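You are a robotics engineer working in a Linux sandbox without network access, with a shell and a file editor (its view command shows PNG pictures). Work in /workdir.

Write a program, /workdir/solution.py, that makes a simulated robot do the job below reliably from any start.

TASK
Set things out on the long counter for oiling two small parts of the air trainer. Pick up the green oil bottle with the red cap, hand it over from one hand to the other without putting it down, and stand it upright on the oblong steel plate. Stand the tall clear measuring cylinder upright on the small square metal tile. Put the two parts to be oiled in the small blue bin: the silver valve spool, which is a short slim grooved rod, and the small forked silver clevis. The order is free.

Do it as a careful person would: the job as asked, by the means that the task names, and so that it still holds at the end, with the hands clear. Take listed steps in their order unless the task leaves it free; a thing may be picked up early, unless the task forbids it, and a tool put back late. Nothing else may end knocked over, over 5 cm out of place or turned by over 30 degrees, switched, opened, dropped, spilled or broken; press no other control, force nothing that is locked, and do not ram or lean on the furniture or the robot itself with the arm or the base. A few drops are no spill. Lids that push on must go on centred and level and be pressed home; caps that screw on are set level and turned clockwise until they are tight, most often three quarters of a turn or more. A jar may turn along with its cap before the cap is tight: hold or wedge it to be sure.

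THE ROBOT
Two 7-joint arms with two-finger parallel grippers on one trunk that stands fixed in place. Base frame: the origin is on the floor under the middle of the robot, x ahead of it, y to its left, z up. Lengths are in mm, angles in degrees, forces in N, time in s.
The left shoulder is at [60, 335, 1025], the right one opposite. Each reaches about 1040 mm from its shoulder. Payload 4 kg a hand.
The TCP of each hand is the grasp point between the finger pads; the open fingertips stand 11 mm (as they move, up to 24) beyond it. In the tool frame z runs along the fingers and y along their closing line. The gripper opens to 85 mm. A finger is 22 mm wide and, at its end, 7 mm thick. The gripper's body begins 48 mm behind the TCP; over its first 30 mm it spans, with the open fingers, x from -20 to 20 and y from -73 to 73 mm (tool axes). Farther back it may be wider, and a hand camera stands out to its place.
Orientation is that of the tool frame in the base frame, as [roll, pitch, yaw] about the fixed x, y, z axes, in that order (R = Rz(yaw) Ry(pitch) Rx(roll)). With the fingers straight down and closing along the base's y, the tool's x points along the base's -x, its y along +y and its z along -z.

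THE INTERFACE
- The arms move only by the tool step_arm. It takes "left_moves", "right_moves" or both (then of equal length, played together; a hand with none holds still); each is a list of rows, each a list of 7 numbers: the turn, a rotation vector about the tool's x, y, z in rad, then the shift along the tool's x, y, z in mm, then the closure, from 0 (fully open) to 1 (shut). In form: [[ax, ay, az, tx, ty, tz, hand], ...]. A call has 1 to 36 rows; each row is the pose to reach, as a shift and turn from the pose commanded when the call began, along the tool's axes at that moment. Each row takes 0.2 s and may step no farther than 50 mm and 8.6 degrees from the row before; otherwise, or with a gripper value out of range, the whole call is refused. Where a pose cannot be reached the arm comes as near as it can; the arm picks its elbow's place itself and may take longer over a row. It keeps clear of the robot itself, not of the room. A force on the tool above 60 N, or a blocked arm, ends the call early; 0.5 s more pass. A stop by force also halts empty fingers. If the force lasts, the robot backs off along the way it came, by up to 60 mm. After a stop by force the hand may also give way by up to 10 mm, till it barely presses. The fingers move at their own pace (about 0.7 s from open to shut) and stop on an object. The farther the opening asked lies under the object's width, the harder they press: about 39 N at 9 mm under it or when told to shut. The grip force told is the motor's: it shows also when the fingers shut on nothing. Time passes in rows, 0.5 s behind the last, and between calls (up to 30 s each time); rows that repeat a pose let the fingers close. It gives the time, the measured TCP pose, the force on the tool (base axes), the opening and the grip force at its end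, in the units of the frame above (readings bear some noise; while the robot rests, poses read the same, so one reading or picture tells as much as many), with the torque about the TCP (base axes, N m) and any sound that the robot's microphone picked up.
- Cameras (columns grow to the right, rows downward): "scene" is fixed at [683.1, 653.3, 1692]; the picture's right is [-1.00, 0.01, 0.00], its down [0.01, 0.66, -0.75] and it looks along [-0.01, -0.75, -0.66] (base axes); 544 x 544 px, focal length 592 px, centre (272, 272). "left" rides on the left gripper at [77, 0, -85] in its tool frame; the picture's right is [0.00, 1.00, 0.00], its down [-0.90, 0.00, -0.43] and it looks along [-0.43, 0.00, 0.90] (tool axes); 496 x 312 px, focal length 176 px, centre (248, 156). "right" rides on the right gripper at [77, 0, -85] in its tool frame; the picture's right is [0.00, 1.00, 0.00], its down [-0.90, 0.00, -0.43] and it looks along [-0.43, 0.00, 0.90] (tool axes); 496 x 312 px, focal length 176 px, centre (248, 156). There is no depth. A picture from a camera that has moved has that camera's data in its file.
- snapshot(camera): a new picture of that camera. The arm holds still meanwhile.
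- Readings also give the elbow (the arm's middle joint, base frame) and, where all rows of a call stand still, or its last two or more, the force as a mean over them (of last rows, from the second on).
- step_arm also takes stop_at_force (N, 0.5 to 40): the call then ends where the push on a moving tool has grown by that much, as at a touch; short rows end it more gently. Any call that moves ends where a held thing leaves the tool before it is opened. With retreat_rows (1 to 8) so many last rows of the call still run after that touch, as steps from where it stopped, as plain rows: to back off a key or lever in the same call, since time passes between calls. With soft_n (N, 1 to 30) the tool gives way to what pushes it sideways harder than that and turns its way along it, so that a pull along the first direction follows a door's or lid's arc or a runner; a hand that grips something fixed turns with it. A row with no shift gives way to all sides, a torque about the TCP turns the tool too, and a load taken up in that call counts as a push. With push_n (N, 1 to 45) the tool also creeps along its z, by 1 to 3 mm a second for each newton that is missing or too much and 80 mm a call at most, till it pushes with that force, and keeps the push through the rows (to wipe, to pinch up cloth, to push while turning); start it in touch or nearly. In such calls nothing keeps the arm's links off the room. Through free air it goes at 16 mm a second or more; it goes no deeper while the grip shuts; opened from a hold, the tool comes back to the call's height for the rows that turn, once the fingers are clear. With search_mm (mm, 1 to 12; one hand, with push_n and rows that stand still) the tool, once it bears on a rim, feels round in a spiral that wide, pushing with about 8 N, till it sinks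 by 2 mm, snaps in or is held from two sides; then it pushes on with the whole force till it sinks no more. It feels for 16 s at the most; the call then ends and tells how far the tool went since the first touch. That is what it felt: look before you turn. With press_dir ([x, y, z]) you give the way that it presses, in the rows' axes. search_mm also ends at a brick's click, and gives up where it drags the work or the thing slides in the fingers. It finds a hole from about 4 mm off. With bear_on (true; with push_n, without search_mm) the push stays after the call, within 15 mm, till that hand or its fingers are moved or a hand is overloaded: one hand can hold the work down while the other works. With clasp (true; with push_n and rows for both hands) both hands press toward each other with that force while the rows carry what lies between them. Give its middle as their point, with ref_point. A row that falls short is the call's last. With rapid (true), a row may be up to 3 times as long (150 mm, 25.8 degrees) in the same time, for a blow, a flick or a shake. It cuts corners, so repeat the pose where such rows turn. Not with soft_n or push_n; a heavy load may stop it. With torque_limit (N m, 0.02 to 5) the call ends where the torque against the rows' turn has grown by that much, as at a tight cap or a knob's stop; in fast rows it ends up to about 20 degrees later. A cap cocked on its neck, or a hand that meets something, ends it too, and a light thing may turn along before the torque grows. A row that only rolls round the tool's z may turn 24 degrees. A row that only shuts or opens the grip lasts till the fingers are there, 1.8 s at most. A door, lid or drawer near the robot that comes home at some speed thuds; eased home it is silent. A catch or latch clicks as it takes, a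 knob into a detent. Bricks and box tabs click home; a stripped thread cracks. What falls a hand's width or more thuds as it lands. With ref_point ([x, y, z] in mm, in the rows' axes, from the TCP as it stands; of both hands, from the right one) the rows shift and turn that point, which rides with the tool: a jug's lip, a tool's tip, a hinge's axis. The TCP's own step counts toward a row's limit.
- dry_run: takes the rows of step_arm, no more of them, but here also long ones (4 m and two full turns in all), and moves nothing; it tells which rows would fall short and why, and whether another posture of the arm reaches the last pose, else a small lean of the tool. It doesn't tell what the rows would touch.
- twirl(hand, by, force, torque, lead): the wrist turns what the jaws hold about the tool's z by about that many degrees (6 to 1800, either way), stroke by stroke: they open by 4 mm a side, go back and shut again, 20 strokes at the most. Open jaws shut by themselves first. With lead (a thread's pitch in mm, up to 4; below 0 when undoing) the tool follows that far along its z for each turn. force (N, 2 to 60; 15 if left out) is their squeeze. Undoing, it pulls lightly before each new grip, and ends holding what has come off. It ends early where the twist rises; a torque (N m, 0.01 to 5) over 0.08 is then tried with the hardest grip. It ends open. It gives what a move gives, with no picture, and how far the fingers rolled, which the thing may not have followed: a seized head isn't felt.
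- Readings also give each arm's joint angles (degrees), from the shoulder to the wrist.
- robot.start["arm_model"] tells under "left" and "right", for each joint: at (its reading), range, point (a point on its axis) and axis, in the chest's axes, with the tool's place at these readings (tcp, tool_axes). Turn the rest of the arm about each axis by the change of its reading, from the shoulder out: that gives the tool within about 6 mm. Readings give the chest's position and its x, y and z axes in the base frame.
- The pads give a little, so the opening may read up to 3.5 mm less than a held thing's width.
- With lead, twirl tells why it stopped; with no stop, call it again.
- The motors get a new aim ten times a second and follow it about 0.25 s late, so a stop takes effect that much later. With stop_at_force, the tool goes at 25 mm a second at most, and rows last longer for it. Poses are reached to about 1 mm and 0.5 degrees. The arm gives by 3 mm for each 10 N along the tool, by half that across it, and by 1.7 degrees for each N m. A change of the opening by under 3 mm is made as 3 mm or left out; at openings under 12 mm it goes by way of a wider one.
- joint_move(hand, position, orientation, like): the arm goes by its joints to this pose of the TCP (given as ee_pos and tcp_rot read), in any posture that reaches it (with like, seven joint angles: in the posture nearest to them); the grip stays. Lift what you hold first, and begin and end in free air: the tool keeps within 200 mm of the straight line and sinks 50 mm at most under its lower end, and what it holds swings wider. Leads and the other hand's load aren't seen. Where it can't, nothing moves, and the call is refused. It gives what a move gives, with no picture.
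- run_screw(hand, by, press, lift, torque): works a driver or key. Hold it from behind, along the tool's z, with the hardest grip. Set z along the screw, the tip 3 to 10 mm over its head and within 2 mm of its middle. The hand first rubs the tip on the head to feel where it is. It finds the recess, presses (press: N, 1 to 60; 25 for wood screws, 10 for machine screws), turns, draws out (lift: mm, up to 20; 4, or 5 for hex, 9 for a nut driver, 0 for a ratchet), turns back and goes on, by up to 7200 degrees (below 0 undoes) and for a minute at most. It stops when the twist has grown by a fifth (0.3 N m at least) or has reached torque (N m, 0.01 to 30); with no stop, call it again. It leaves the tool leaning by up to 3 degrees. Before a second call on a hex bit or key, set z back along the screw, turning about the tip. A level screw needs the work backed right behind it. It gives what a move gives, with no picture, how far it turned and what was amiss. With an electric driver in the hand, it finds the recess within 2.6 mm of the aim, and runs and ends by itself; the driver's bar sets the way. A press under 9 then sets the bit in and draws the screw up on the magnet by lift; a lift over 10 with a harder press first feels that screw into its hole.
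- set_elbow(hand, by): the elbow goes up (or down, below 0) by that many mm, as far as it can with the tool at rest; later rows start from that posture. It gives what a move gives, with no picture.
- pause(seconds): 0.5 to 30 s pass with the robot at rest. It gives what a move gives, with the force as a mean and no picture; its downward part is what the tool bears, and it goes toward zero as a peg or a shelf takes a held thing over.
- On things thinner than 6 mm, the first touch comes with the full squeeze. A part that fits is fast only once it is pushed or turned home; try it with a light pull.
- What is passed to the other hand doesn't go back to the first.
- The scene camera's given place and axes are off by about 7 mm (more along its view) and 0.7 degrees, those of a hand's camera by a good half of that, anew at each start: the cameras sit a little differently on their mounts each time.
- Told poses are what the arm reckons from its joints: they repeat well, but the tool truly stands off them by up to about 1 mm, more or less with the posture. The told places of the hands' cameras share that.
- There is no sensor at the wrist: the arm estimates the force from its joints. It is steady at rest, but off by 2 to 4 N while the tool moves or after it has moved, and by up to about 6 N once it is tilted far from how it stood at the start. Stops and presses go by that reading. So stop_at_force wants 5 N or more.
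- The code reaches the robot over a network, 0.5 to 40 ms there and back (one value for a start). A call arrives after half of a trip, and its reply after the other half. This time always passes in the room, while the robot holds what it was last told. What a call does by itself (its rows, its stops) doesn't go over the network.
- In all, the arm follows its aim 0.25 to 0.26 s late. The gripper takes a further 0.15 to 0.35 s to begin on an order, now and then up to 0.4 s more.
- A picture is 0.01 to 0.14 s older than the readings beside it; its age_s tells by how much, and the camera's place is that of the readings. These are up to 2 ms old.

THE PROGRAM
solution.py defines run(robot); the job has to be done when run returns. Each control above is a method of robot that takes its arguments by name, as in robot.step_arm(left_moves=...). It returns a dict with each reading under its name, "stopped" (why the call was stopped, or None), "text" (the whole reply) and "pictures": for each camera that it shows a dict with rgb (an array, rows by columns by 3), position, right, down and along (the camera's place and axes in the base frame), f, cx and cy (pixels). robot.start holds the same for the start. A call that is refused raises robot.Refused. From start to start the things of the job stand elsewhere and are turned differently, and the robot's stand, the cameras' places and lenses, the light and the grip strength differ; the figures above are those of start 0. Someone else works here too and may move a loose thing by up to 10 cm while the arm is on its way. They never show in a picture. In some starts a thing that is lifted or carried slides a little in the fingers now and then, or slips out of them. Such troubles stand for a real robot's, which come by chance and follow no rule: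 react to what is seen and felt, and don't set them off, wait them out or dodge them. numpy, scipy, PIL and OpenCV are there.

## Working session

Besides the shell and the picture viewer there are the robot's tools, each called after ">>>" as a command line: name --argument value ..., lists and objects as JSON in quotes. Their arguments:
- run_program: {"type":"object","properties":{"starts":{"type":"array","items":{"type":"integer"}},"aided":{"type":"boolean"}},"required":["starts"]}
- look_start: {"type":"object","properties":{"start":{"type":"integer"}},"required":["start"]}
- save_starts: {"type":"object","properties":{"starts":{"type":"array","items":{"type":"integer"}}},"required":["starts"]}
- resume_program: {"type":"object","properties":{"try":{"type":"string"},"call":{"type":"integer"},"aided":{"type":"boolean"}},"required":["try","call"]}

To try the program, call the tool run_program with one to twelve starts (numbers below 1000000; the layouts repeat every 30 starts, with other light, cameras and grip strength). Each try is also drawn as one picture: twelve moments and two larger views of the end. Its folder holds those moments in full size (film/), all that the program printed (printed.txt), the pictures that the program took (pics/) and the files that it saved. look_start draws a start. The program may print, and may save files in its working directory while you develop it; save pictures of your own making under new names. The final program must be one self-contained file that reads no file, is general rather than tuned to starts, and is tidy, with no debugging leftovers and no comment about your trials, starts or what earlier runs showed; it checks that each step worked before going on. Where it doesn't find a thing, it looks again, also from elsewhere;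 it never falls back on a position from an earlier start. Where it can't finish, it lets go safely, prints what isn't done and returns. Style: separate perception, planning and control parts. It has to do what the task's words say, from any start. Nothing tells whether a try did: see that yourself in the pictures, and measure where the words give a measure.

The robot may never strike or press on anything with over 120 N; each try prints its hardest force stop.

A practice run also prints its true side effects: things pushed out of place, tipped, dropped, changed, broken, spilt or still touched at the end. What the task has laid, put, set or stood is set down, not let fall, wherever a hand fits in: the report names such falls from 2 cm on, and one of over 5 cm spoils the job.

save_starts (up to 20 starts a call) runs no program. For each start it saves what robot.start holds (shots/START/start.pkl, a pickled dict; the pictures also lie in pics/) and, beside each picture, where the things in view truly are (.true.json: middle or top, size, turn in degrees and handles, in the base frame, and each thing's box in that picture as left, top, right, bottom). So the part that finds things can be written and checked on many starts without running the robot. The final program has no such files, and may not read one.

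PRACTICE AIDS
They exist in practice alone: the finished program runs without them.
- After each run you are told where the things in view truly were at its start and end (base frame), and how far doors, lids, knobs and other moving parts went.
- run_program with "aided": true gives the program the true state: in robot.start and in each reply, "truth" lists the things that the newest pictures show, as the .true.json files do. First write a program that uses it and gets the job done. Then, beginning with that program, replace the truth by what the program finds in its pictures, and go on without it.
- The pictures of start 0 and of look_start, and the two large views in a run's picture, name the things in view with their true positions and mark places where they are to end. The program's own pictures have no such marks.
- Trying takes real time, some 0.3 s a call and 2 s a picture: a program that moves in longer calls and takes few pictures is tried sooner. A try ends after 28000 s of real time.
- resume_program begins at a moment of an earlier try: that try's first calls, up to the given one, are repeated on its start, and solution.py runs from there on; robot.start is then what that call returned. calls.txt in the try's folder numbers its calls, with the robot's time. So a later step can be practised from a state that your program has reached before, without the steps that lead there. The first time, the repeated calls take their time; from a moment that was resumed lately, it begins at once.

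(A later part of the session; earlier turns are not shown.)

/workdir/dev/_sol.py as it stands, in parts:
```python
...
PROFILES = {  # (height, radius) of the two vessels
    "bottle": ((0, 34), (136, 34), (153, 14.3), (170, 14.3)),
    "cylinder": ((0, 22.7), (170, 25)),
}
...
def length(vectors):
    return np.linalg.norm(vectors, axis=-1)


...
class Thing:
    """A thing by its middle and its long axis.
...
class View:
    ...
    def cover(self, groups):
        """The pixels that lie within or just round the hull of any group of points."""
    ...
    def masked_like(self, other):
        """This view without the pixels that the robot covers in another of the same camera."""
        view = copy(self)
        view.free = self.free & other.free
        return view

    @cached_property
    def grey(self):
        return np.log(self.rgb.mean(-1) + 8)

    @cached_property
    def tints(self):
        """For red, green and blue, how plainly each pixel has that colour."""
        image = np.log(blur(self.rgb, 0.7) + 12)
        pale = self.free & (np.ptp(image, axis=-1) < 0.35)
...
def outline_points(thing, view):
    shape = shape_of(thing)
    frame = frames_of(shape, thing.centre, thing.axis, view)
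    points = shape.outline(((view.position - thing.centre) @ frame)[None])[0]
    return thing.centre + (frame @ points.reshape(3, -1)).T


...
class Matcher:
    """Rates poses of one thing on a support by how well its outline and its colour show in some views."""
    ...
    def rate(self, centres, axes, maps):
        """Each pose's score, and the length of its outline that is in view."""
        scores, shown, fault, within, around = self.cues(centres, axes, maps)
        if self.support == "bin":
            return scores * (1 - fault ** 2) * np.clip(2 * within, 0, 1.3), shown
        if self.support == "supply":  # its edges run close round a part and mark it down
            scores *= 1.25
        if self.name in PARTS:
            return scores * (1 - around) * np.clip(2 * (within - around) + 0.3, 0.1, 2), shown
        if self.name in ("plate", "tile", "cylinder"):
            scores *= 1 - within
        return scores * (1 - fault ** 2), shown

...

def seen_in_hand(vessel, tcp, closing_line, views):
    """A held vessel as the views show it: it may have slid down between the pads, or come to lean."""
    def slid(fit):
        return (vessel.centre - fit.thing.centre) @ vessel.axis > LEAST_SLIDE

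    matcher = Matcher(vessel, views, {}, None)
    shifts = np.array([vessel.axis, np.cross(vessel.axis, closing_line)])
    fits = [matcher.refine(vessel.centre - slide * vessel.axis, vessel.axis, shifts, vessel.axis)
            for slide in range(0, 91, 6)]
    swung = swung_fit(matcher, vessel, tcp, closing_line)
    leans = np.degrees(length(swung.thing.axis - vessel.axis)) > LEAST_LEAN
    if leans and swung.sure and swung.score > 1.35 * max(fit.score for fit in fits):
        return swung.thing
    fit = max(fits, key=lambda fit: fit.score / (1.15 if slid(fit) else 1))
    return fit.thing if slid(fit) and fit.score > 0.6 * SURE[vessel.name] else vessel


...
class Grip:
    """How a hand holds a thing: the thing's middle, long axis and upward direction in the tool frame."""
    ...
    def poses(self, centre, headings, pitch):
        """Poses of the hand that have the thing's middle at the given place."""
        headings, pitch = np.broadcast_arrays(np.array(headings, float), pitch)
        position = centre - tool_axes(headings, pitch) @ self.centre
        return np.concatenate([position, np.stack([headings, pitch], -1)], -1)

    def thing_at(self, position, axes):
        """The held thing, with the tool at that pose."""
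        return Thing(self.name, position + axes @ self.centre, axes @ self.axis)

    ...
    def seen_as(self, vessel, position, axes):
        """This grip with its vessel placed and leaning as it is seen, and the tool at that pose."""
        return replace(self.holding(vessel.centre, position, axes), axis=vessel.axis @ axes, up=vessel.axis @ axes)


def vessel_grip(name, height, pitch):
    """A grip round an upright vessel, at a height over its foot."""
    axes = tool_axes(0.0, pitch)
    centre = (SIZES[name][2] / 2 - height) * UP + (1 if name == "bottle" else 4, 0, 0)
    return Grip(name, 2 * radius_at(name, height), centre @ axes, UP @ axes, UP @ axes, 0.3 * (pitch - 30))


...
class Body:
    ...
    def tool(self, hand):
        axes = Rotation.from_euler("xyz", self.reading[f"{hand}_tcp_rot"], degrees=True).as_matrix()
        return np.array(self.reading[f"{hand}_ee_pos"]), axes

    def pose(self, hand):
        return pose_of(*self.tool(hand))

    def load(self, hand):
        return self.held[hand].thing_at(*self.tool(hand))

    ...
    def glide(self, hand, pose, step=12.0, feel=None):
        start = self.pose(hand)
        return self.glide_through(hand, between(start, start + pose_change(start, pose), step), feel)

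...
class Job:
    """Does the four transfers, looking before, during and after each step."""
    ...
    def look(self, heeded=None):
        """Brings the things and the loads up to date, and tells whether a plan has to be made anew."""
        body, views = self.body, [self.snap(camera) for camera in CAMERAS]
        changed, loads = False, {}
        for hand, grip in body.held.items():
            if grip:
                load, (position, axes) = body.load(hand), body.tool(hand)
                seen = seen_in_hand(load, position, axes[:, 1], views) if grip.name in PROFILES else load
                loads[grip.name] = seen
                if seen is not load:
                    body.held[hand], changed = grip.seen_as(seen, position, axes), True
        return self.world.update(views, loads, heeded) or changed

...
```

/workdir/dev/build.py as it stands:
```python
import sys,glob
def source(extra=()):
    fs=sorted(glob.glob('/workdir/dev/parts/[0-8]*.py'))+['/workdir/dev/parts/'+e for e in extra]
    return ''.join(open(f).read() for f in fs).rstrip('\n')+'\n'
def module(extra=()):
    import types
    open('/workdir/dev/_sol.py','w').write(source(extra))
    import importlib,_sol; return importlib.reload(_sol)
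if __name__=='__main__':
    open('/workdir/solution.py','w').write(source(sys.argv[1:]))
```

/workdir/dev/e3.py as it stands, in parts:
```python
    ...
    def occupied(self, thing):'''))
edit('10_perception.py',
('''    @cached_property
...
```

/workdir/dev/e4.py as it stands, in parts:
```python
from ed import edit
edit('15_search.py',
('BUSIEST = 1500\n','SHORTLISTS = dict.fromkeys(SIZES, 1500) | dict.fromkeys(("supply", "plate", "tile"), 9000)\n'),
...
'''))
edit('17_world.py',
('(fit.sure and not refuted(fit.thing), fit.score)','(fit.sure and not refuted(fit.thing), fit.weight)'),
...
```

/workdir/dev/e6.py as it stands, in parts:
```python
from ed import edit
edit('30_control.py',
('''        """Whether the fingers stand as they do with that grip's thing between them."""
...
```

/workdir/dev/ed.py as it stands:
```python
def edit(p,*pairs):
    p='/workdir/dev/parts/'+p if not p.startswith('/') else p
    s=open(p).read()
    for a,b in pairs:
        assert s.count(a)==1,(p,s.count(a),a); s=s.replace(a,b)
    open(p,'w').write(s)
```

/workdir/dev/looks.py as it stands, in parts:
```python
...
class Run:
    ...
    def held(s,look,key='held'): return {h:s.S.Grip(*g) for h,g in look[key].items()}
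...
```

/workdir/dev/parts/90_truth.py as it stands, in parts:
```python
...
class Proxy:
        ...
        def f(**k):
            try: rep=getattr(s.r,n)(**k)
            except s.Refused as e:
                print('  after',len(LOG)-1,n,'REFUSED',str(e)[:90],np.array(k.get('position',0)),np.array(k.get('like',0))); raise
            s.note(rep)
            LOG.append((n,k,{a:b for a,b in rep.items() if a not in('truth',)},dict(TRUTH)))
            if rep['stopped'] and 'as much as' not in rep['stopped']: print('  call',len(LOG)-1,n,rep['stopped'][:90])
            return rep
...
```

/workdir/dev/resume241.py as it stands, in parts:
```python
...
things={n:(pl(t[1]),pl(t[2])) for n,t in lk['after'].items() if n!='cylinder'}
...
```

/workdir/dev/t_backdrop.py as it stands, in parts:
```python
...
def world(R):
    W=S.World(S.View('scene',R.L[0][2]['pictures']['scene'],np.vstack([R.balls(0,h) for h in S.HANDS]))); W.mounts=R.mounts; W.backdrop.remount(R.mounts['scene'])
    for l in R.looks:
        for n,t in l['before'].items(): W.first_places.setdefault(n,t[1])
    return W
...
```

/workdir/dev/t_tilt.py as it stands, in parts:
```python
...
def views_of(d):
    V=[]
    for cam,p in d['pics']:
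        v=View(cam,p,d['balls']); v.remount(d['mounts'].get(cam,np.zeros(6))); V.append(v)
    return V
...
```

```bash
cd /workdir/dev; python3 - <<'E'
from ed import edit
edit('10_perception.py',('''        view.free = self.free & other.free
        return view
''','''        view.free = self.free & other.free
        return view

    def without_outlines(self, things):
        """This view without the pixels along the outlines of things."""
        view = copy(self)
        for thing in things:
            hull = np.uint8(self.cover([outline_points(thing, self)]))
            view.free = view.free & (hull == cv2.erode(hull, np.ones((13, 13), np.uint8)))
        return view
'''))
edit('15_search.py',('''        if self.name in ("plate", "tile", "cylinder"):
''','''        if self.name in ("plate", "tile", "cylinder") and self.support != "hand":
'''))
edit('17_world.py',('def seen_in_hand(vessel, tcp, closing_line, views):','def seen_in_hand(vessel, tcp, closing_line, views, things):'),
('''    matcher = Matcher(vessel, views, {}, None)
''','''    showing_through = things.values() if vessel.name == "cylinder" else ()
    matcher = Matcher(vessel, [view.without_outlines(showing_through) for view in views], {}, "hand")
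'''),('swung.score > 1.35 * max','swung.score > 1.3 * max'))
edit('30_control.py',('''                load, (position, axes) = body.load(hand), body.tool(hand)
                seen = seen_in_hand(load, position, axes[:, 1], views) if grip.name in PROFILES else load
                loads[grip.name] = seen
                if seen is not load:
                    body.held[hand], changed = grip.seen_as(seen, position, axes), True
''','''                loads[grip.name] = load = body.load(hand)
                if grip.name in PROFILES:
                    position, axes = body.tool(hand)
                    loads[grip.name] = seen = seen_in_hand(load, position, axes[:, 1], views, self.world.things)
                    if seen is not load:
                        body.held[hand], changed = grip.seen_as(seen, position, axes), True
'''))
E
python3 resume241.py >/dev/null; cat > t_tilt4.py <<'E'
"""the program's seen_in_hand on all logged looks, with the logged prior"""
import build,sys,glob,pickle,numpy as np,cv2,time
cv2.setNumThreads(1)
S=build.module()
from _sol import *
from t_tilt import views_of
def one(f):
    res=[]
    for d in pickle.load(open(f,'rb')):
        g=Grip(*d['grip']); load=g.thing_at(d['pos'],d['axes']); T=np.array(d['truth']['centre']); things={n:Thing(*t) for n,t in d['things'].items()}
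        seen=seen_in_hand(load,d['pos'],d['axes'][:,1],views_of(d),things); tl=lambda t: np.degrees(np.arccos(min(1,t.axis[2])))
        res.append((d['run'],d['call'],g.name,seen is not load,length(load.centre-T),length(seen.centre-T),d['truth']['tilt'],tl(load),tl(seen)))
    return res
if __name__=='__main__':
    from multiprocessing import Pool
    with Pool(2) as p: D=sum(p.map(one,sorted(glob.glob('/tmp/held/*.pkl')),1),[])
    pickle.dump(D,open('/tmp/tilt4.pkl','wb')); f=lambda d:'%s %d %s err %.0f->%.0f tilt true %d %.0f->%.0f'%(d[0],d[1],d[2][:3],*d[4:])
    print(len(D),'looks; changed',sum(d[3] for d in D))
    print('made worse:',*[f(d) for d in D if d[5]>d[4]+3 or abs(d[8]-d[6])>abs(d[7]-d[6])+1.5],sep='\n  ')
    print('left wrong:',*[f(d) for d in D if d[5]>12 or abs(d[8]-d[6])>4],sep='\n  ')
E
export OMP_NUM_THREADS=1 OPENBLAS_NUM_THREADS=1; timeout 570 python3 t_tilt4.py > /tmp/t4.txt 2>&1; cat /tmp/t4.txt
```

```text
(no output)
```

>>> resume_program --try "041_start241" --call 151 --aided true

```text
start 241: the program ran to its end; ended at 220 s after 19 calls; force stops 0; side effects: none; picture: runs/049_start241/film.png
truly, at the start (base frame, mm): air tool oil can middle [774.0, -285.0, 985.0], turned -71.0 degrees; steel slide plate middle [883.0, -119.0, 906.0], turned 22.0 degrees; measuring cylinder middle [606.0, 44.0, 985.0], turned 35.0 degrees; polished metal tile middle [856.0, 67.0, 904.0], turned 80.0 degrees; valve spool middle [879.0, 320.0, 983.0], turned -90.0 degrees; bin blue top [719.0, 206.0, 903.0], turned -86.0 degrees; rod clevis middle [607.0, -262.0, 910.0], turned -138.0 degrees
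truly, at the end (base frame, mm): air tool oil can middle [883.0, -118.0, 997.0], turned -139.0 degrees; steel slide plate middle [883.0, -119.0, 906.0], turned 22.0 degrees; measuring cylinder middle [857.0, 67.0, 994.0], turned 26.0 degrees; polished metal tile middle [856.0, 67.0, 904.0], turned 80.0 degrees; valve spool middle [879.0, 320.0, 983.0], turned -90.0 degrees; bin blue top [719.0, 206.0, 903.0], turned -86.0 degrees; rod clevis middle [607.0, -262.0, 910.0], turned -138.0 degrees; parts bin middle [719.0, 206.0, 925.0], turned -86.0 degrees; power supply box middle [875.0, 320.0, 937.0], turned -98.0 degrees; counter reset button middle [703.0, 470.0, 1108.0], slid to -0.0 (shut 0.0, open 5.0); relay box stop button middle [703.0, 525.0, 1108.0], slid to -0.0 (shut 0.0, open 5.0); relay box start button middle [703.0, 580.0, 1108.0], slid to -0.0 (shut 0.0, open 5.0)
truly, parts that move: counter reset button slides from 0 (shut) to 5 (open) mm: -0 at the start, -0 to -0 on the way, -0 at the end; relay box stop button slides from 0 (shut) to 5 (open) mm: -0 at the start, -0 to -0 on the way, -0 at the end; relay box start button slides from 0 (shut) to 5 (open) mm: -0 at the start, -0 to -0 on the way, -0 at the end
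  call 3 slid cylinder to 129
  call 3 LEANS cylinder pitch 32.0 -> 41.1 true tilt 9
  call 13 release cylinder true tilt 0 pitch 41
Not done: the clevis isn't known to be set out on or in the bin.
Not done: the spool isn't known to be set out on or in the bin.
calls 19 looks 4 cpu 7
```

>>> resume_program --try "041_start241" --call 156 --aided true

```text
start 241: the program ran to its end; ended at 228 s after 19 calls; force stops 0; side effects: none; picture: runs/050_start241/film.png
truly, at the start (base frame, mm): air tool oil can middle [774.0, -285.0, 985.0], turned -71.0 degrees; steel slide plate middle [883.0, -119.0, 906.0], turned 22.0 degrees; measuring cylinder middle [606.0, 44.0, 985.0], turned 35.0 degrees; polished metal tile middle [856.0, 67.0, 904.0], turned 80.0 degrees; valve spool middle [879.0, 320.0, 983.0], turned -90.0 degrees; bin blue top [719.0, 206.0, 903.0], turned -86.0 degrees; rod clevis middle [607.0, -262.0, 910.0], turned -138.0 degrees
truly, at the end (base frame, mm): air tool oil can middle [883.0, -118.0, 997.0], turned -139.0 degrees; steel slide plate middle [883.0, -119.0, 906.0], turned 22.0 degrees; measuring cylinder middle [853.0, 65.0, 994.0], turned 27.0 degrees; polished metal tile middle [856.0, 67.0, 904.0], turned 80.0 degrees; valve spool middle [879.0, 320.0, 983.0], turned -90.0 degrees; bin blue top [719.0, 206.0, 903.0], turned -86.0 degrees; rod clevis middle [607.0, -262.0, 910.0], turned -138.0 degrees; parts bin middle [719.0, 206.0, 925.0], turned -86.0 degrees; power supply box middle [875.0, 320.0, 937.0], turned -98.0 degrees; counter reset button middle [703.0, 470.0, 1108.0], slid to -0.0 (shut 0.0, open 5.0); relay box stop button middle [703.0, 525.0, 1108.0], slid to -0.0 (shut 0.0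, open 5.0); relay box start button middle [703.0, 580.0, 1108.0], slid to -0.0 (shut 0.0, open 5.0)
truly, parts that move: counter reset button slides from 0 (shut) to 5 (open) mm: -0 at the start, -0 to -0 on the way, -0 at the end; relay box stop button slides from 0 (shut) to 5 (open) mm: -0 at the start, -0 to -0 on the way, -0 at the end; relay box start button slides from 0 (shut) to 5 (open) mm: -0 at the start, -0 to -0 on the way, -0 at the end
  call 3 slid cylinder to 129
  call 3 LEANS cylinder pitch 32.0 -> 41.5 true tilt 9
  call 13 release cylinder true tilt 1 pitch 41
Not done: the clevis isn't known to be set out on or in the bin.
Not done: the spool isn't known to be set out on or in the bin.
calls 19 looks 4 cpu 7
```

```bash
cd /workdir/dev; export OMP_NUM_THREADS=1 OPENBLAS_NUM_THREADS=1; (nohup python3 t_tilt4.py > /tmp/t4.txt 2>&1 &); cat > parts/92_lean.py <<'E'


# ---- development only: makes a vessel lean in the hand without the program knowing
_pick=Job.pick_up; DONE=set()
def pick_up(s,c):
    g=c.grip
    if g.name not in PROFILES or g.name in DONE or c.aside: return _pick(s,c)
    DONE.add(g.name); t=s.world.things[g.name]; k=int(t.centre[0]+t.centre[1])%4
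    d=(-12,-7,7,12)[k] if g.height>60 else (7,11)[k%2]; p=c.pose[4]; d=max(d,6-p)
    g2=vessel_grip(g.name,g.height,p+d); _pick(s,replace(c,grip=g2,pose=g2.poses(t.centre,c.pose[3],p+d)))
    q=s.body.pose(c.hand); q[4]=p; q[2]+=8; s.body.glide(c.hand,q); s.body.held[c.hand]=g
    print('  INJECTED',g.name,'h%.0f'%g.height,'pitch %.0f, truly %.0f'%(p,p+d))
Job.pick_up=pick_up
E
sleep 20; python3 build.py 90_truth.py 92_lean.py
```

```text
(no output)
```

>>> run_program --starts '[240,242,243,245,248,249]' --aided true

```text
start 240: the program ran to its end; ended at 372 s after 370 calls; force stops 0; side effects: none; picture: runs/051_start240/film.png
truly, at the start (base frame, mm): air tool oil can middle [477.0, -425.0, 985.0], turned 146.0 degrees; steel slide plate middle [858.0, -147.0, 906.0], turned -132.0 degrees; measuring cylinder middle [646.0, -442.0, 985.0], turned 151.0 degrees; polished metal tile middle [902.0, 62.0, 904.0], turned -130.0 degrees; valve spool middle [827.0, 270.0, 983.0], turned -90.0 degrees; bin blue top [473.0, 41.0, 903.0], turned 14.0 degrees; rod clevis middle [540.0, -170.0, 910.0], turned -34.0 degrees; parts bin middle [473.0, 41.0, 925.0], turned 14.0 degrees
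truly, at the end (base frame, mm): air tool oil can middle [861.0, -146.0, 997.0], turned 103.0 degrees; steel slide plate middle [858.0, -147.0, 906.0], turned -132.0 degrees; measuring cylinder middle [903.0, 61.0, 994.0], turned -151.0 degrees; polished metal tile middle [902.0, 62.0, 904.0], turned -130.0 degrees; valve spool middle [446.0, 49.0, 911.0], turned -75.0 degrees; bin blue top [469.0, 54.0, 903.0], turned 15.0 degrees; rod clevis middle [488.0, 54.0, 913.0], turned -30.0 degrees; relay box stop button middle [703.0, 475.0, 1108.0], slid to -0.0 (shut 0.0, open 5.0); relay box start button middle [703.0, 530.0, 1108.0], slid to -0.0 (shut 0.0, open 5.0)
truly, parts that move: counter reset button slides from 0 (shut) to 5 (open) mm: -0 at the start, -0 to -0 on the way, -0 at the end; relay box stop button slides from 0 (shut) to 5 (open) mm: -0 at the start, -0 to -0 on the way, -0 at the end; relay box start button slides from 0 (shut) to 5 (open) mm: -0 at the start, -0 to -0 on the way, -0 at the end; fourth cupboard right door turns from 0 (shut) to 100 (open) degrees: 0 at the start, 0 to 0 on the way, 0 at the end; fourth cupboard left door turns from 0 (shut) to 100 (open) degrees: 0 at the start, 0 to 0 on the way, 0 at the end
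17 bottle l 18 
  INJECTED bottle h88 pitch 22, truly 29
  call 45 LEANS bottle pitch 22.0 -> 29.8 true tilt 7
  call 123 release bottle true tilt 1 pitch 18
128 cylinder r 30 
  INJECTED cylinder h95 pitch 32, truly 39
  call 153 LEANS cylinder pitch 32.0 -> 38.3 true tilt 7
  call 187 release cylinder true tilt 0 pitch 38
192 clevis l 25 
  call 230 moved bin [-1.5 14.9  0. ]
Planning anew: the bin has moved, so the clevis may hang lower than reckoned.
255 clevis l 24 
312 spool l -4 
calls 371 looks 79 cpu 129

start 242: the program ran to its end; ended at 464 s after 398 calls; force stops 0; side effects: none; picture: runs/051_start242/film.png
truly, at the start (base frame, mm): air tool oil can middle [857.0, -612.0, 985.0], turned 74.0 degrees; steel slide plate middle [945.0, -418.0, 906.0], turned 38.0 degrees; measuring cylinder middle [736.0, -249.0, 985.0], turned 36.0 degrees; polished metal tile middle [835.0, -234.0, 904.0], turned 58.0 degrees; valve spool middle [902.0, 270.0, 983.0], turned -90.0 degrees; bin blue top [649.0, 178.0, 903.0], turned 100.0 degrees; rod clevis middle [584.0, -104.0, 910.0], turned -122.0 degrees; parts bin middle [649.0, 178.0, 925.0], turned 100.0 degrees; counter reset button middle [753.0, 420.0, 1108.0], slid to -0.0 (shut 0.0, open 5.0)
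truly, at the end (base frame, mm): air tool oil can middle [945.0, -419.0, 997.0], turned -26.0 degrees; steel slide plate middle [945.0, -418.0, 906.0], turned 38.0 degrees; measuring cylinder middle [836.0, -233.0, 994.0], turned 33.0 degrees; polished metal tile middle [835.0, -234.0, 904.0], turned 58.0 degrees; valve spool middle [641.0, 181.0, 911.0], turned -125.0 degrees; bin blue top [649.0, 178.0, 903.0], turned 100.0 degrees; rod clevis middle [662.0, 167.0, 913.0], turned -125.0 degrees; counter reset button middle [753.0, 420.0, 1108.0], slid to -0.0 (shut 0.0, open 5.0); relay box stop button middle [753.0, 475.0, 1108.0], slid to -0.0 (shut 0.0, open 5.0)
truly, parts that move: counter reset button slides from 0 (shut) to 5 (open) mm: -0 at the start, -0 to -0 on the way, -0 at the end; relay box stop button slides from 0 (shut) to 5 (open) mm: -0 at the start, -0 to -0 on the way, -0 at the end; shock absorber rod slides from 0 (shut) to 23 (open) mm: -0 at the start, -0 to -0 on the way, -0 at the end; relay box start button slides from 0 (shut) to 5 (open) mm: -0 at the start, -0 to -0 on the way, -0 at the end; fourth cupboard left door turns from 0 (shut) to 100 (open) degrees: 0 at the start, 0 to 0 on the way, 0 at the end
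17 bottle r 7 aside
  call 86 release bottle true tilt 0 pitch 32
91 bottle l 8 
  INJECTED bottle h88 pitch 22, truly 34
  call 123 LEANS bottle pitch 22.0 -> 33.2 true tilt 11
  call 190 release bottle true tilt 0 pitch 18
195 clevis l 21 
  call 214 moved clevis [ 39.8 -45.9   0. ]
Planning anew: the clevis isn't where it was.
218 cylinder r 27 
  INJECTED cylinder h95 pitch 32, truly 20
  call 245 slid cylinder to 111
  call 245 LEANS cylinder pitch 32.0 -> 21.5 true tilt 10
  call 259 release cylinder true tilt 1 pitch 21
264 clevis l 21 
335 spool l -1 
calls 399 looks 83 cpu 191

start 243: the program ran to its end; ended at 349 s after 307 calls; force stops 0; side effects: none; picture: runs/051_start243/film.png
truly, at the start (base frame, mm): air tool oil can middle [494.0, -510.0, 985.0], turned 101.0 degrees; steel slide plate middle [736.0, -282.0, 906.0], turned -66.0 degrees; measuring cylinder middle [694.0, -413.0, 985.0], turned 49.0 degrees; polished metal tile middle [871.0, -58.0, 904.0], turned -85.0 degrees; valve spool middle [780.0, 189.0, 983.0], turned -90.0 degrees; bin blue top [592.0, 115.0, 903.0], turned 20.0 degrees; rod clevis middle [543.0, -280.0, 910.0], turned -36.0 degrees; parts bin middle [592.0, 115.0, 925.0], turned 20.0 degrees
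truly, at the end (base frame, mm): air tool oil can middle [735.0, -281.0, 997.0], turned 16.0 degrees; steel slide plate middle [736.0, -282.0, 906.0], turned -66.0 degrees; measuring cylinder middle [871.0, -58.0, 994.0], turned 74.0 degrees; polished metal tile middle [871.0, -58.0, 904.0], turned -85.0 degrees; valve spool middle [573.0, 108.0, 911.0], turned -70.0 degrees; bin blue top [592.0, 115.0, 903.0], turned 20.0 degrees; rod clevis middle [603.0, 119.0, 913.0], turned -25.0 degrees; counter reset button middle [703.0, 470.0, 1108.0], slid to -0.0 (shut 0.0, open 5.0); relay box stop button middle [703.0, 525.0, 1108.0], slid to -0.0 (shut 0.0, open 5.0); relay box start button middle [703.0, 580.0, 1108.0], slid to -0.0 (shut 0.0, open 5.0)
truly, parts that move: counter reset button slides from 0 (shut) to 5 (open) mm: -0 at the start, -0 to -0 on the way, -0 at the end; relay box stop button slides from 0 (shut) to 5 (open) mm: -0 at the start, -0 to -0 on the way, -0 at the end; relay box start button slides from 0 (shut) to 5 (open) mm: -0 at the start, -0 to -0 on the way, -0 at the end; air motor lever turns from -28 (shut) to 28 (open) degrees: 0 at the start, 0 to 0 on the way, 0 at the end; fourth cupboard right door turns from 0 (shut) to 100 (open) degrees: 0 at the start, 0 to 0 on the way, 0 at the end
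17 bottle l 6 
  INJECTED bottle h88 pitch 22, truly 15
  call 46 LEANS bottle pitch 22.0 -> 14.2 true tilt 7
  call 114 release bottle true tilt 0 pitch 17
119 cylinder r 34 
  INJECTED cylinder h95 pitch 32, truly 20
  call 140 LEANS cylinder pitch 32.0 -> 19.0 true tilt 13
  call 174 release cylinder true tilt 0 pitch 19
179 clevis l 24 
  call 203 WRONG clevis [ 4.8 -5.   0. ] tilt 0
256 spool l -1 
calls 308 looks 63 cpu 136

start 245: the program ran to its end; ended at 385 s after 302 calls; force stops 0; side effects: none; picture: runs/051_start245/film.png
truly, at the start (base frame, mm): air tool oil can middle [481.0, -211.0, 985.0], turned 128.0 degrees; steel slide plate middle [821.0, -142.0, 906.0], turned -23.0 degrees; measuring cylinder middle [640.0, -366.0, 985.0], turned 56.0 degrees; polished metal tile middle [832.0, 184.0, 904.0], turned -128.0 degrees; valve spool middle [832.0, 370.0, 983.0], turned -90.0 degrees; bin blue top [620.0, 130.0, 903.0], turned 175.0 degrees; rod clevis middle [463.0, 76.0, 910.0], turned -169.0 degrees; parts bin middle [620.0, 130.0, 925.0], turned 175.0 degrees
truly, at the end (base frame, mm): air tool oil can middle [819.0, -141.0, 997.0], turned 51.0 degrees; steel slide plate middle [821.0, -142.0, 906.0], turned -23.0 degrees; measuring cylinder middle [834.0, 184.0, 994.0], turned 95.0 degrees; polished metal tile middle [832.0, 184.0, 904.0], turned -128.0 degrees; valve spool middle [623.0, 148.0, 911.0], turned -5.0 degrees; bin blue top [620.0, 130.0, 903.0], turned 175.0 degrees; rod clevis middle [616.0, 115.0, 913.0], turned -140.0 degrees; counter reset button middle [703.0, 520.0, 1108.0], slid to -0.0 (shut 0.0, open 5.0); relay box stop button middle [703.0, 575.0, 1108.0], slid to -0.0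 (shut 0.0, open 5.0); relay box start button middle [703.0, 630.0, 1108.0], slid to -0.0 (shut 0.0, open 5.0)
truly, parts that move: counter reset button slides from 0 (shut) to 5 (open) mm: -0 at the start, -0 to -0 on the way, -0 at the end; relay box stop button slides from 0 (shut) to 5 (open) mm: -0 at the start, -0 to -0 on the way, -0 at the end; relay box start button slides from 0 (shut) to 5 (open) mm: -0 at the start, -0 to -0 on the way, -0 at the end
17 clevis l 16 
79 bottle l 18 
  INJECTED bottle h88 pitch 22, truly 29
  call 108 LEANS bottle pitch 22.0 -> 29.1 true tilt 7
  call 172 release bottle true tilt 0 pitch 18
177 cylinder l 36 
  INJECTED cylinder h95 pitch 32, truly 25
  call 205 LEANS cylinder pitch 32.0 -> 24.5 true tilt 7
  call 239 release cylinder true tilt 1 pitch 24
244 spool l -1 
calls 303 looks 62 cpu 169

start 248: the program ran to its end; ended at 390 s after 320 calls; force stops 0; side effects: none; picture: runs/051_start248/film.png
truly, at the start (base frame, mm): air tool oil can middle [516.0, -622.0, 985.0], turned 129.0 degrees; steel slide plate middle [829.0, -177.0, 906.0], turned -115.0 degrees; measuring cylinder middle [720.0, -420.0, 985.0], turned 112.0 degrees; polished metal tile middle [685.0, -150.0, 904.0], turned 104.0 degrees; valve spool middle [830.0, 203.0, 983.0], turned -90.0 degrees; bin blue top [536.0, -64.0, 903.0], turned 87.0 degrees; rod clevis middle [758.0, -34.0, 910.0], turned -57.0 degrees; parts bin middle [536.0, -64.0, 925.0], turned 87.0 degrees; power supply box middle [826.0, 204.0, 937.0], turned -98.0 degrees
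truly, at the end (base frame, mm): air tool oil can middle [828.0, -177.0, 997.0], turned -22.0 degrees; steel slide plate middle [829.0, -177.0, 906.0], turned -115.0 degrees; measuring cylinder middle [686.0, -150.0, 994.0], turned 113.0 degrees; polished metal tile middle [685.0, -150.0, 904.0], turned 104.0 degrees; valve spool middle [578.0, -69.0, 911.0], turned -94.0 degrees; bin blue top [536.0, -64.0, 903.0], turned 87.0 degrees; rod clevis middle [534.0, -79.0, 913.0], turned -93.0 degrees
truly, parts that move: counter reset button slides from 0 (shut) to 5 (open) mm: -0 at the start, -0 to -0 on the way, -0 at the end; fifth cupboard left door turns from 0 (shut) to 100 (open) degrees: 0 at the start, 0 to 0 on the way, 0 at the end; relay box power switch turns from 0 (shut) to 90 (open) degrees: 0 at the start, 0 to 0 on the way, 0 at the end; relay box stop button slides from 0 (shut) to 5 (open) mm: -0 at the start, -0 to -0 on the way, -0 at the end; relay box start button slides from 0 (shut) to 5 (open) mm: -0 at the start, -0 to -0 on the way, -0 at the end
17 bottle r -2 
  INJECTED bottle h35 pitch 18, truly 25
  call 41 slid bottle to 26
  call 41 LEANS bottle pitch 18.0 -> 24.9 true tilt 7
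  call 41 WRONG bottle [0.1 1.3 9.6] tilt 7
  call 128 release bottle true tilt 0 pitch 22
133 clevis r 21 
  call 153 moved clevis [ 60.1 -17.5   0. ]
Planning anew: the clevis isn't where it was.
157 cylinder r 36 
  INJECTED cylinder h95 pitch 32, truly 20
  call 182 slid cylinder to 94
  call 182 LEANS cylinder pitch 32.0 -> 20.1 true tilt 12
  call 200 release cylinder true tilt 0 pitch 20
205 clevis l 1 
261 spool l -1 
  call 315 moved spool [17.3 -0.2  0. ]
calls 321 looks 66 cpu 146

start 249: the program ran to its end; ended at 345 s after 285 calls; force stops 0; side effects: none; picture: runs/051_start249/film.png
truly, at the start (base frame, mm): air tool oil can middle [633.0, -407.0, 985.0], turned 45.0 degrees; steel slide plate middle [897.0, -154.0, 906.0], turned 149.0 degrees; measuring cylinder middle [503.0, -158.0, 985.0], turned 126.0 degrees; polished metal tile middle [636.0, -3.0, 904.0], turned -132.0 degrees; valve spool middle [707.0, 320.0, 983.0], turned -90.0 degrees; bin blue top [572.0, 153.0, 903.0], turned -96.0 degrees; rod clevis middle [540.0, -27.0, 910.0], turned 20.0 degrees; parts bin middle [572.0, 153.0, 925.0], turned -96.0 degrees; power supply box middle [703.0, 320.0, 937.0], turned -98.0 degrees
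truly, at the end (base frame, mm): air tool oil can middle [893.0, -154.0, 997.0], turned -25.0 degrees; steel slide plate middle [897.0, -154.0, 906.0], turned 149.0 degrees; measuring cylinder middle [637.0, -3.0, 994.0], turned 130.0 degrees; polished metal tile middle [636.0, -3.0, 904.0], turned -132.0 degrees; valve spool middle [569.0, 125.0, 911.0], turned -7.0 degrees; bin blue top [572.0, 153.0, 903.0], turned -96.0 degrees; rod clevis middle [577.0, 166.0, 913.0], turned 38.0 degrees; counter reset button middle [703.0, 470.0, 1108.0], slid to -0.0 (shut 0.0, open 5.0); relay box stop button middle [703.0, 525.0, 1108.0], slid to -0.0 (shut 0.0, open 5.0); relay box start button middle [703.0, 580.0, 1108.0], slid to -0.0 (shut 0.0, open 5.0); parts bin middle [572.0, 153.0, 925.0], turned -96.0 degrees
truly, parts that move: counter reset button slides from 0 (shut) to 5 (open) mm: -0 at the start, -0 to -0 on the way, -0 at the end; relay box stop button slides from 0 (shut) to 5 (open) mm: -0 at the start, -0 to -0 on the way, -0 at the end; relay box start button slides from 0 (shut) to 5 (open) mm: -0 at the start, -0 to -0 on the way, -0 at the end; fourth cupboard left door turns from 0 (shut) to 100 (open) degrees: 0 at the start, 0 to 0 on the way, 0 at the end
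17 clevis l 23 
79 cylinder l 36 
  INJECTED cylinder h95 pitch 32, truly 44
  call 100 LEANS cylinder pitch 32.0 -> 43.6 true tilt 12
  call 118 release cylinder true tilt 0 pitch 44
123 bottle l 9 
  INJECTED bottle h88 pitch 22, truly 10
  call 149 LEANS bottle pitch 22.0 -> 9.5 true tilt 12
  call 217 release bottle true tilt 0 pitch 14
222 spool l 9 
calls 286 looks 58 cpu 132
```

```bash
cat /tmp/t4.txt
```

```text
1969 looks; changed 108
made worse:
  027_start115 163 bot err 1->16 tilt true 0 0->0
  027_start115 183 bot err 17->30 tilt true 1 0->0
  027_start116 61 cyl err 1->4 tilt true 0 0->3
  029_start125 98 bot err 4->5 tilt true 0 0->5
left wrong:
  025_start101 48 bot err 53->7 tilt true 7 0->0
  025_start101 56 bot err 54->11 tilt true 30 1->35
  025_start101 60 bot err 54->10 tilt true 30 0->34
  025_start101 105 bot err 53->9 tilt true 29 1->33
  025_start107 44 bot err 54->3 tilt true 5 0->0
  025_start107 47 bot err 3->3 tilt true 5 0->0
  027_start115 163 bot err 1->16 tilt true 0 0->0
  027_start115 167 bot err 17->17 tilt true 1 0->0
  027_start115 171 bot err 17->17 tilt true 0 0->0
  027_start115 175 bot err 17->17 tilt true 0 0->0
  027_start115 179 bot err 17->17 tilt true 0 0->0
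  027_start115 183 bot err 17->30 tilt true 1 0->0
  029_start125 98 bot err 4->5 tilt true 0 0->5
  046_start101 48 bot err 51->6 tilt true 6 0->0
  046_start101 51 bot err 6->6 tilt true 6 0->0
  046_start101 55 bot err 6->6 tilt true 5 1->1
  046_start101 59 bot err 6->6 tilt true 6 0->0
  046_start146 101 bot err 51->4 tilt true 5 0->0
  046_start146 104 bot err 4->4 tilt true 5 0->0
```

```bash
cd /workdir/dev; python3 - <<'E'
from ed import edit
edit('17_world.py',('swung.score > 1.3 * max','swung.score > 1.35 * max'))
E
python3 build.py; cp ../solution.py final_v4.py; python3 lint.py | head -4; awk 'length>120' ../solution.py | wc -l; grep -ncE "TRUTH|pickle|INJECT|RESUME" ../solution.py; diff final_v3.py final_v4.py
```

```text
2188 lines
unused def run
long function grasp 39
undefined set()
0
0
263a264,271
>     def without_outlines(self, things):
>         """This view without the pixels along the outlines of things."""
>         view = copy(self)
>         for thing in things:
>             hull = np.uint8(self.cover([outline_points(thing, self)]))
>             view.free = view.free & (hull == cv2.erode(hull, np.ones((13, 13), np.uint8)))
>         return view
> 
567c575
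<         if self.name in ("plate", "tile", "cylinder"):
---
>         if self.name in ("plate", "tile", "cylinder") and self.support != "hand":
588,590c596,598
<     def refine(self, centre, axis, shifts=np.eye(3)[:2]):
<         """Climbs to the best pose nearby, shifting along two directions and turning about the vertical."""
<         turn = np.degrees(5.0 / max(SIZES[self.name])) * (axis[2] < 0.9)
---
>     def refine(self, centre, axis, shifts=np.eye(3)[:2], hinge=UP):
>         """Climbs to the best pose nearby, shifting along two directions and turning about a third."""
>         turn = np.degrees(5.0 / max(SIZES[self.name])) * (axis @ hinge < 0.9)
595c603
<                 axes = turn_about(UP, turn * step * moves[:, 2]) @ axis
---
>                 axes = turn_about(hinge, turn * step * moves[:, 2]) @ axis
666a675,676
> LEAST_LEAN = 2.5
> MOST_SWING = 30.0
678,679c688,704
< def seen_in_hand(vessel, closing_line, views):
<     """A held vessel as the views show it: it may have slid down between the pads."""
---
> def swung_fit(matcher, vessel, tcp, closing_line):
>     """The best fit of a vessel that has slid between the pads and swung about their closing line."""
>     shifts = np.array([vessel.axis, np.cross(vessel.axis, closing_line)])
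>     offsets = vessel.centre - tcp + grid(np.arange(-88.0, 17, 4), np.arange(-12, 13, 3)).reshape(-1, 2) @ shifts
>     turns = turn_about(closing_line, np.arange(-MOST_SWING, MOST_SWING + 1, 2))
>     centres = tcp + np.concatenate([offsets @ turn.T for turn in turns])
>     axes = np.repeat(turns @ vessel.axis, len(offsets), 0)
>     scores, fits = matcher.rate(centres, axes, matcher.coarse)[0], []
>     for _ in range(CANDIDATES):
>         i = scores.argmax()
>         fits.append(matcher.refine(centres[i], axes[i], shifts, closing_line))
>         scores[length(centres - centres[i]) + vessel.size.max() / 2 * length(axes - axes[i]) < 10] = 0
>     return max(fits, key=lambda fit: fit.score)
> 
> 
> def seen_in_hand(vessel, tcp, closing_line, views, things):
>     """A held vessel as the views show it: it may have slid down between the pads, or come to lean."""
683c708,709
<     matcher = Matcher(vessel, views, {}, None)
---
>     showing_through = things.values() if vessel.name == "cylinder" else ()
>     matcher = Matcher(vessel, [view.without_outlines(showing_through) for view in views], {}, "hand")
685c711,716
<     fits = [matcher.refine(vessel.centre - slide * vessel.axis, vessel.axis, shifts) for slide in range(0, 91, 6)]
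---
>     fits = [matcher.refine(vessel.centre - slide * vessel.axis, vessel.axis, shifts, vessel.axis)
>             for slide in range(0, 91, 6)]
>     swung = swung_fit(matcher, vessel, tcp, closing_line)
>     leans = np.degrees(length(swung.thing.axis - vessel.axis)) > LEAST_LEAN
>     if leans and swung.sure and swung.score > 1.35 * max(fit.score for fit in fits):
>         return swung.thing
687c718
<     return replace(vessel, centre=fit.thing.centre) if slid(fit) and fit.score > 0.6 * SURE[vessel.name] else vessel
---
>     return fit.thing if slid(fit) and fit.score > 0.6 * SURE[vessel.name] else vessel
1285a1317,1320
>     def seen_as(self, vessel, position, axes):
>         """This grip with its vessel placed and leaning as it is seen, and the tool at that pose."""
>         return replace(self.holding(vessel.centre, position, axes), axis=vessel.axis @ axes, up=vessel.axis @ axes)
> 
1342c1377
<         """The pose that has the thing at the same place, after it has slid in the hand."""
---
>         """The pose that has the vessel upright at the same place, after it has shifted in the hand."""
1344c1379
<         return replace(self, grip=grip, pose=grip.poses(thing.centre, *self.pose[3:]))
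---
>         return replace(self, grip=grip, pose=grip.poses(thing.centre, self.pose[3], grip.upright_pitch))
1811,1814c1846,1851
<                 load, (position, axes) = body.load(hand), body.tool(hand)
<                 loads[grip.name] = seen = seen_in_hand(load, axes[:, 1], views) if grip.name in PROFILES else load
<                 if seen is not load:
<                     body.held[hand], changed = grip.holding(seen.centre, position, axes), True
---
>                 loads[grip.name] = load = body.load(hand)
>                 if grip.name in PROFILES:
>                     position, axes = body.tool(hand)
>                     loads[grip.name] = seen = seen_in_hand(load, position, axes[:, 1], views, self.world.things)
>                     if seen is not load:
>                         body.held[hand], changed = grip.seen_as(seen, position, axes), True
2010a2048,2049
>                 if abs(body.held[hand].upright_pitch - pose[4]) > LEAST_LEAN:
>                     raise Setback(f"the {choice.grip.name} has come to lean in the {hand} hand")
```

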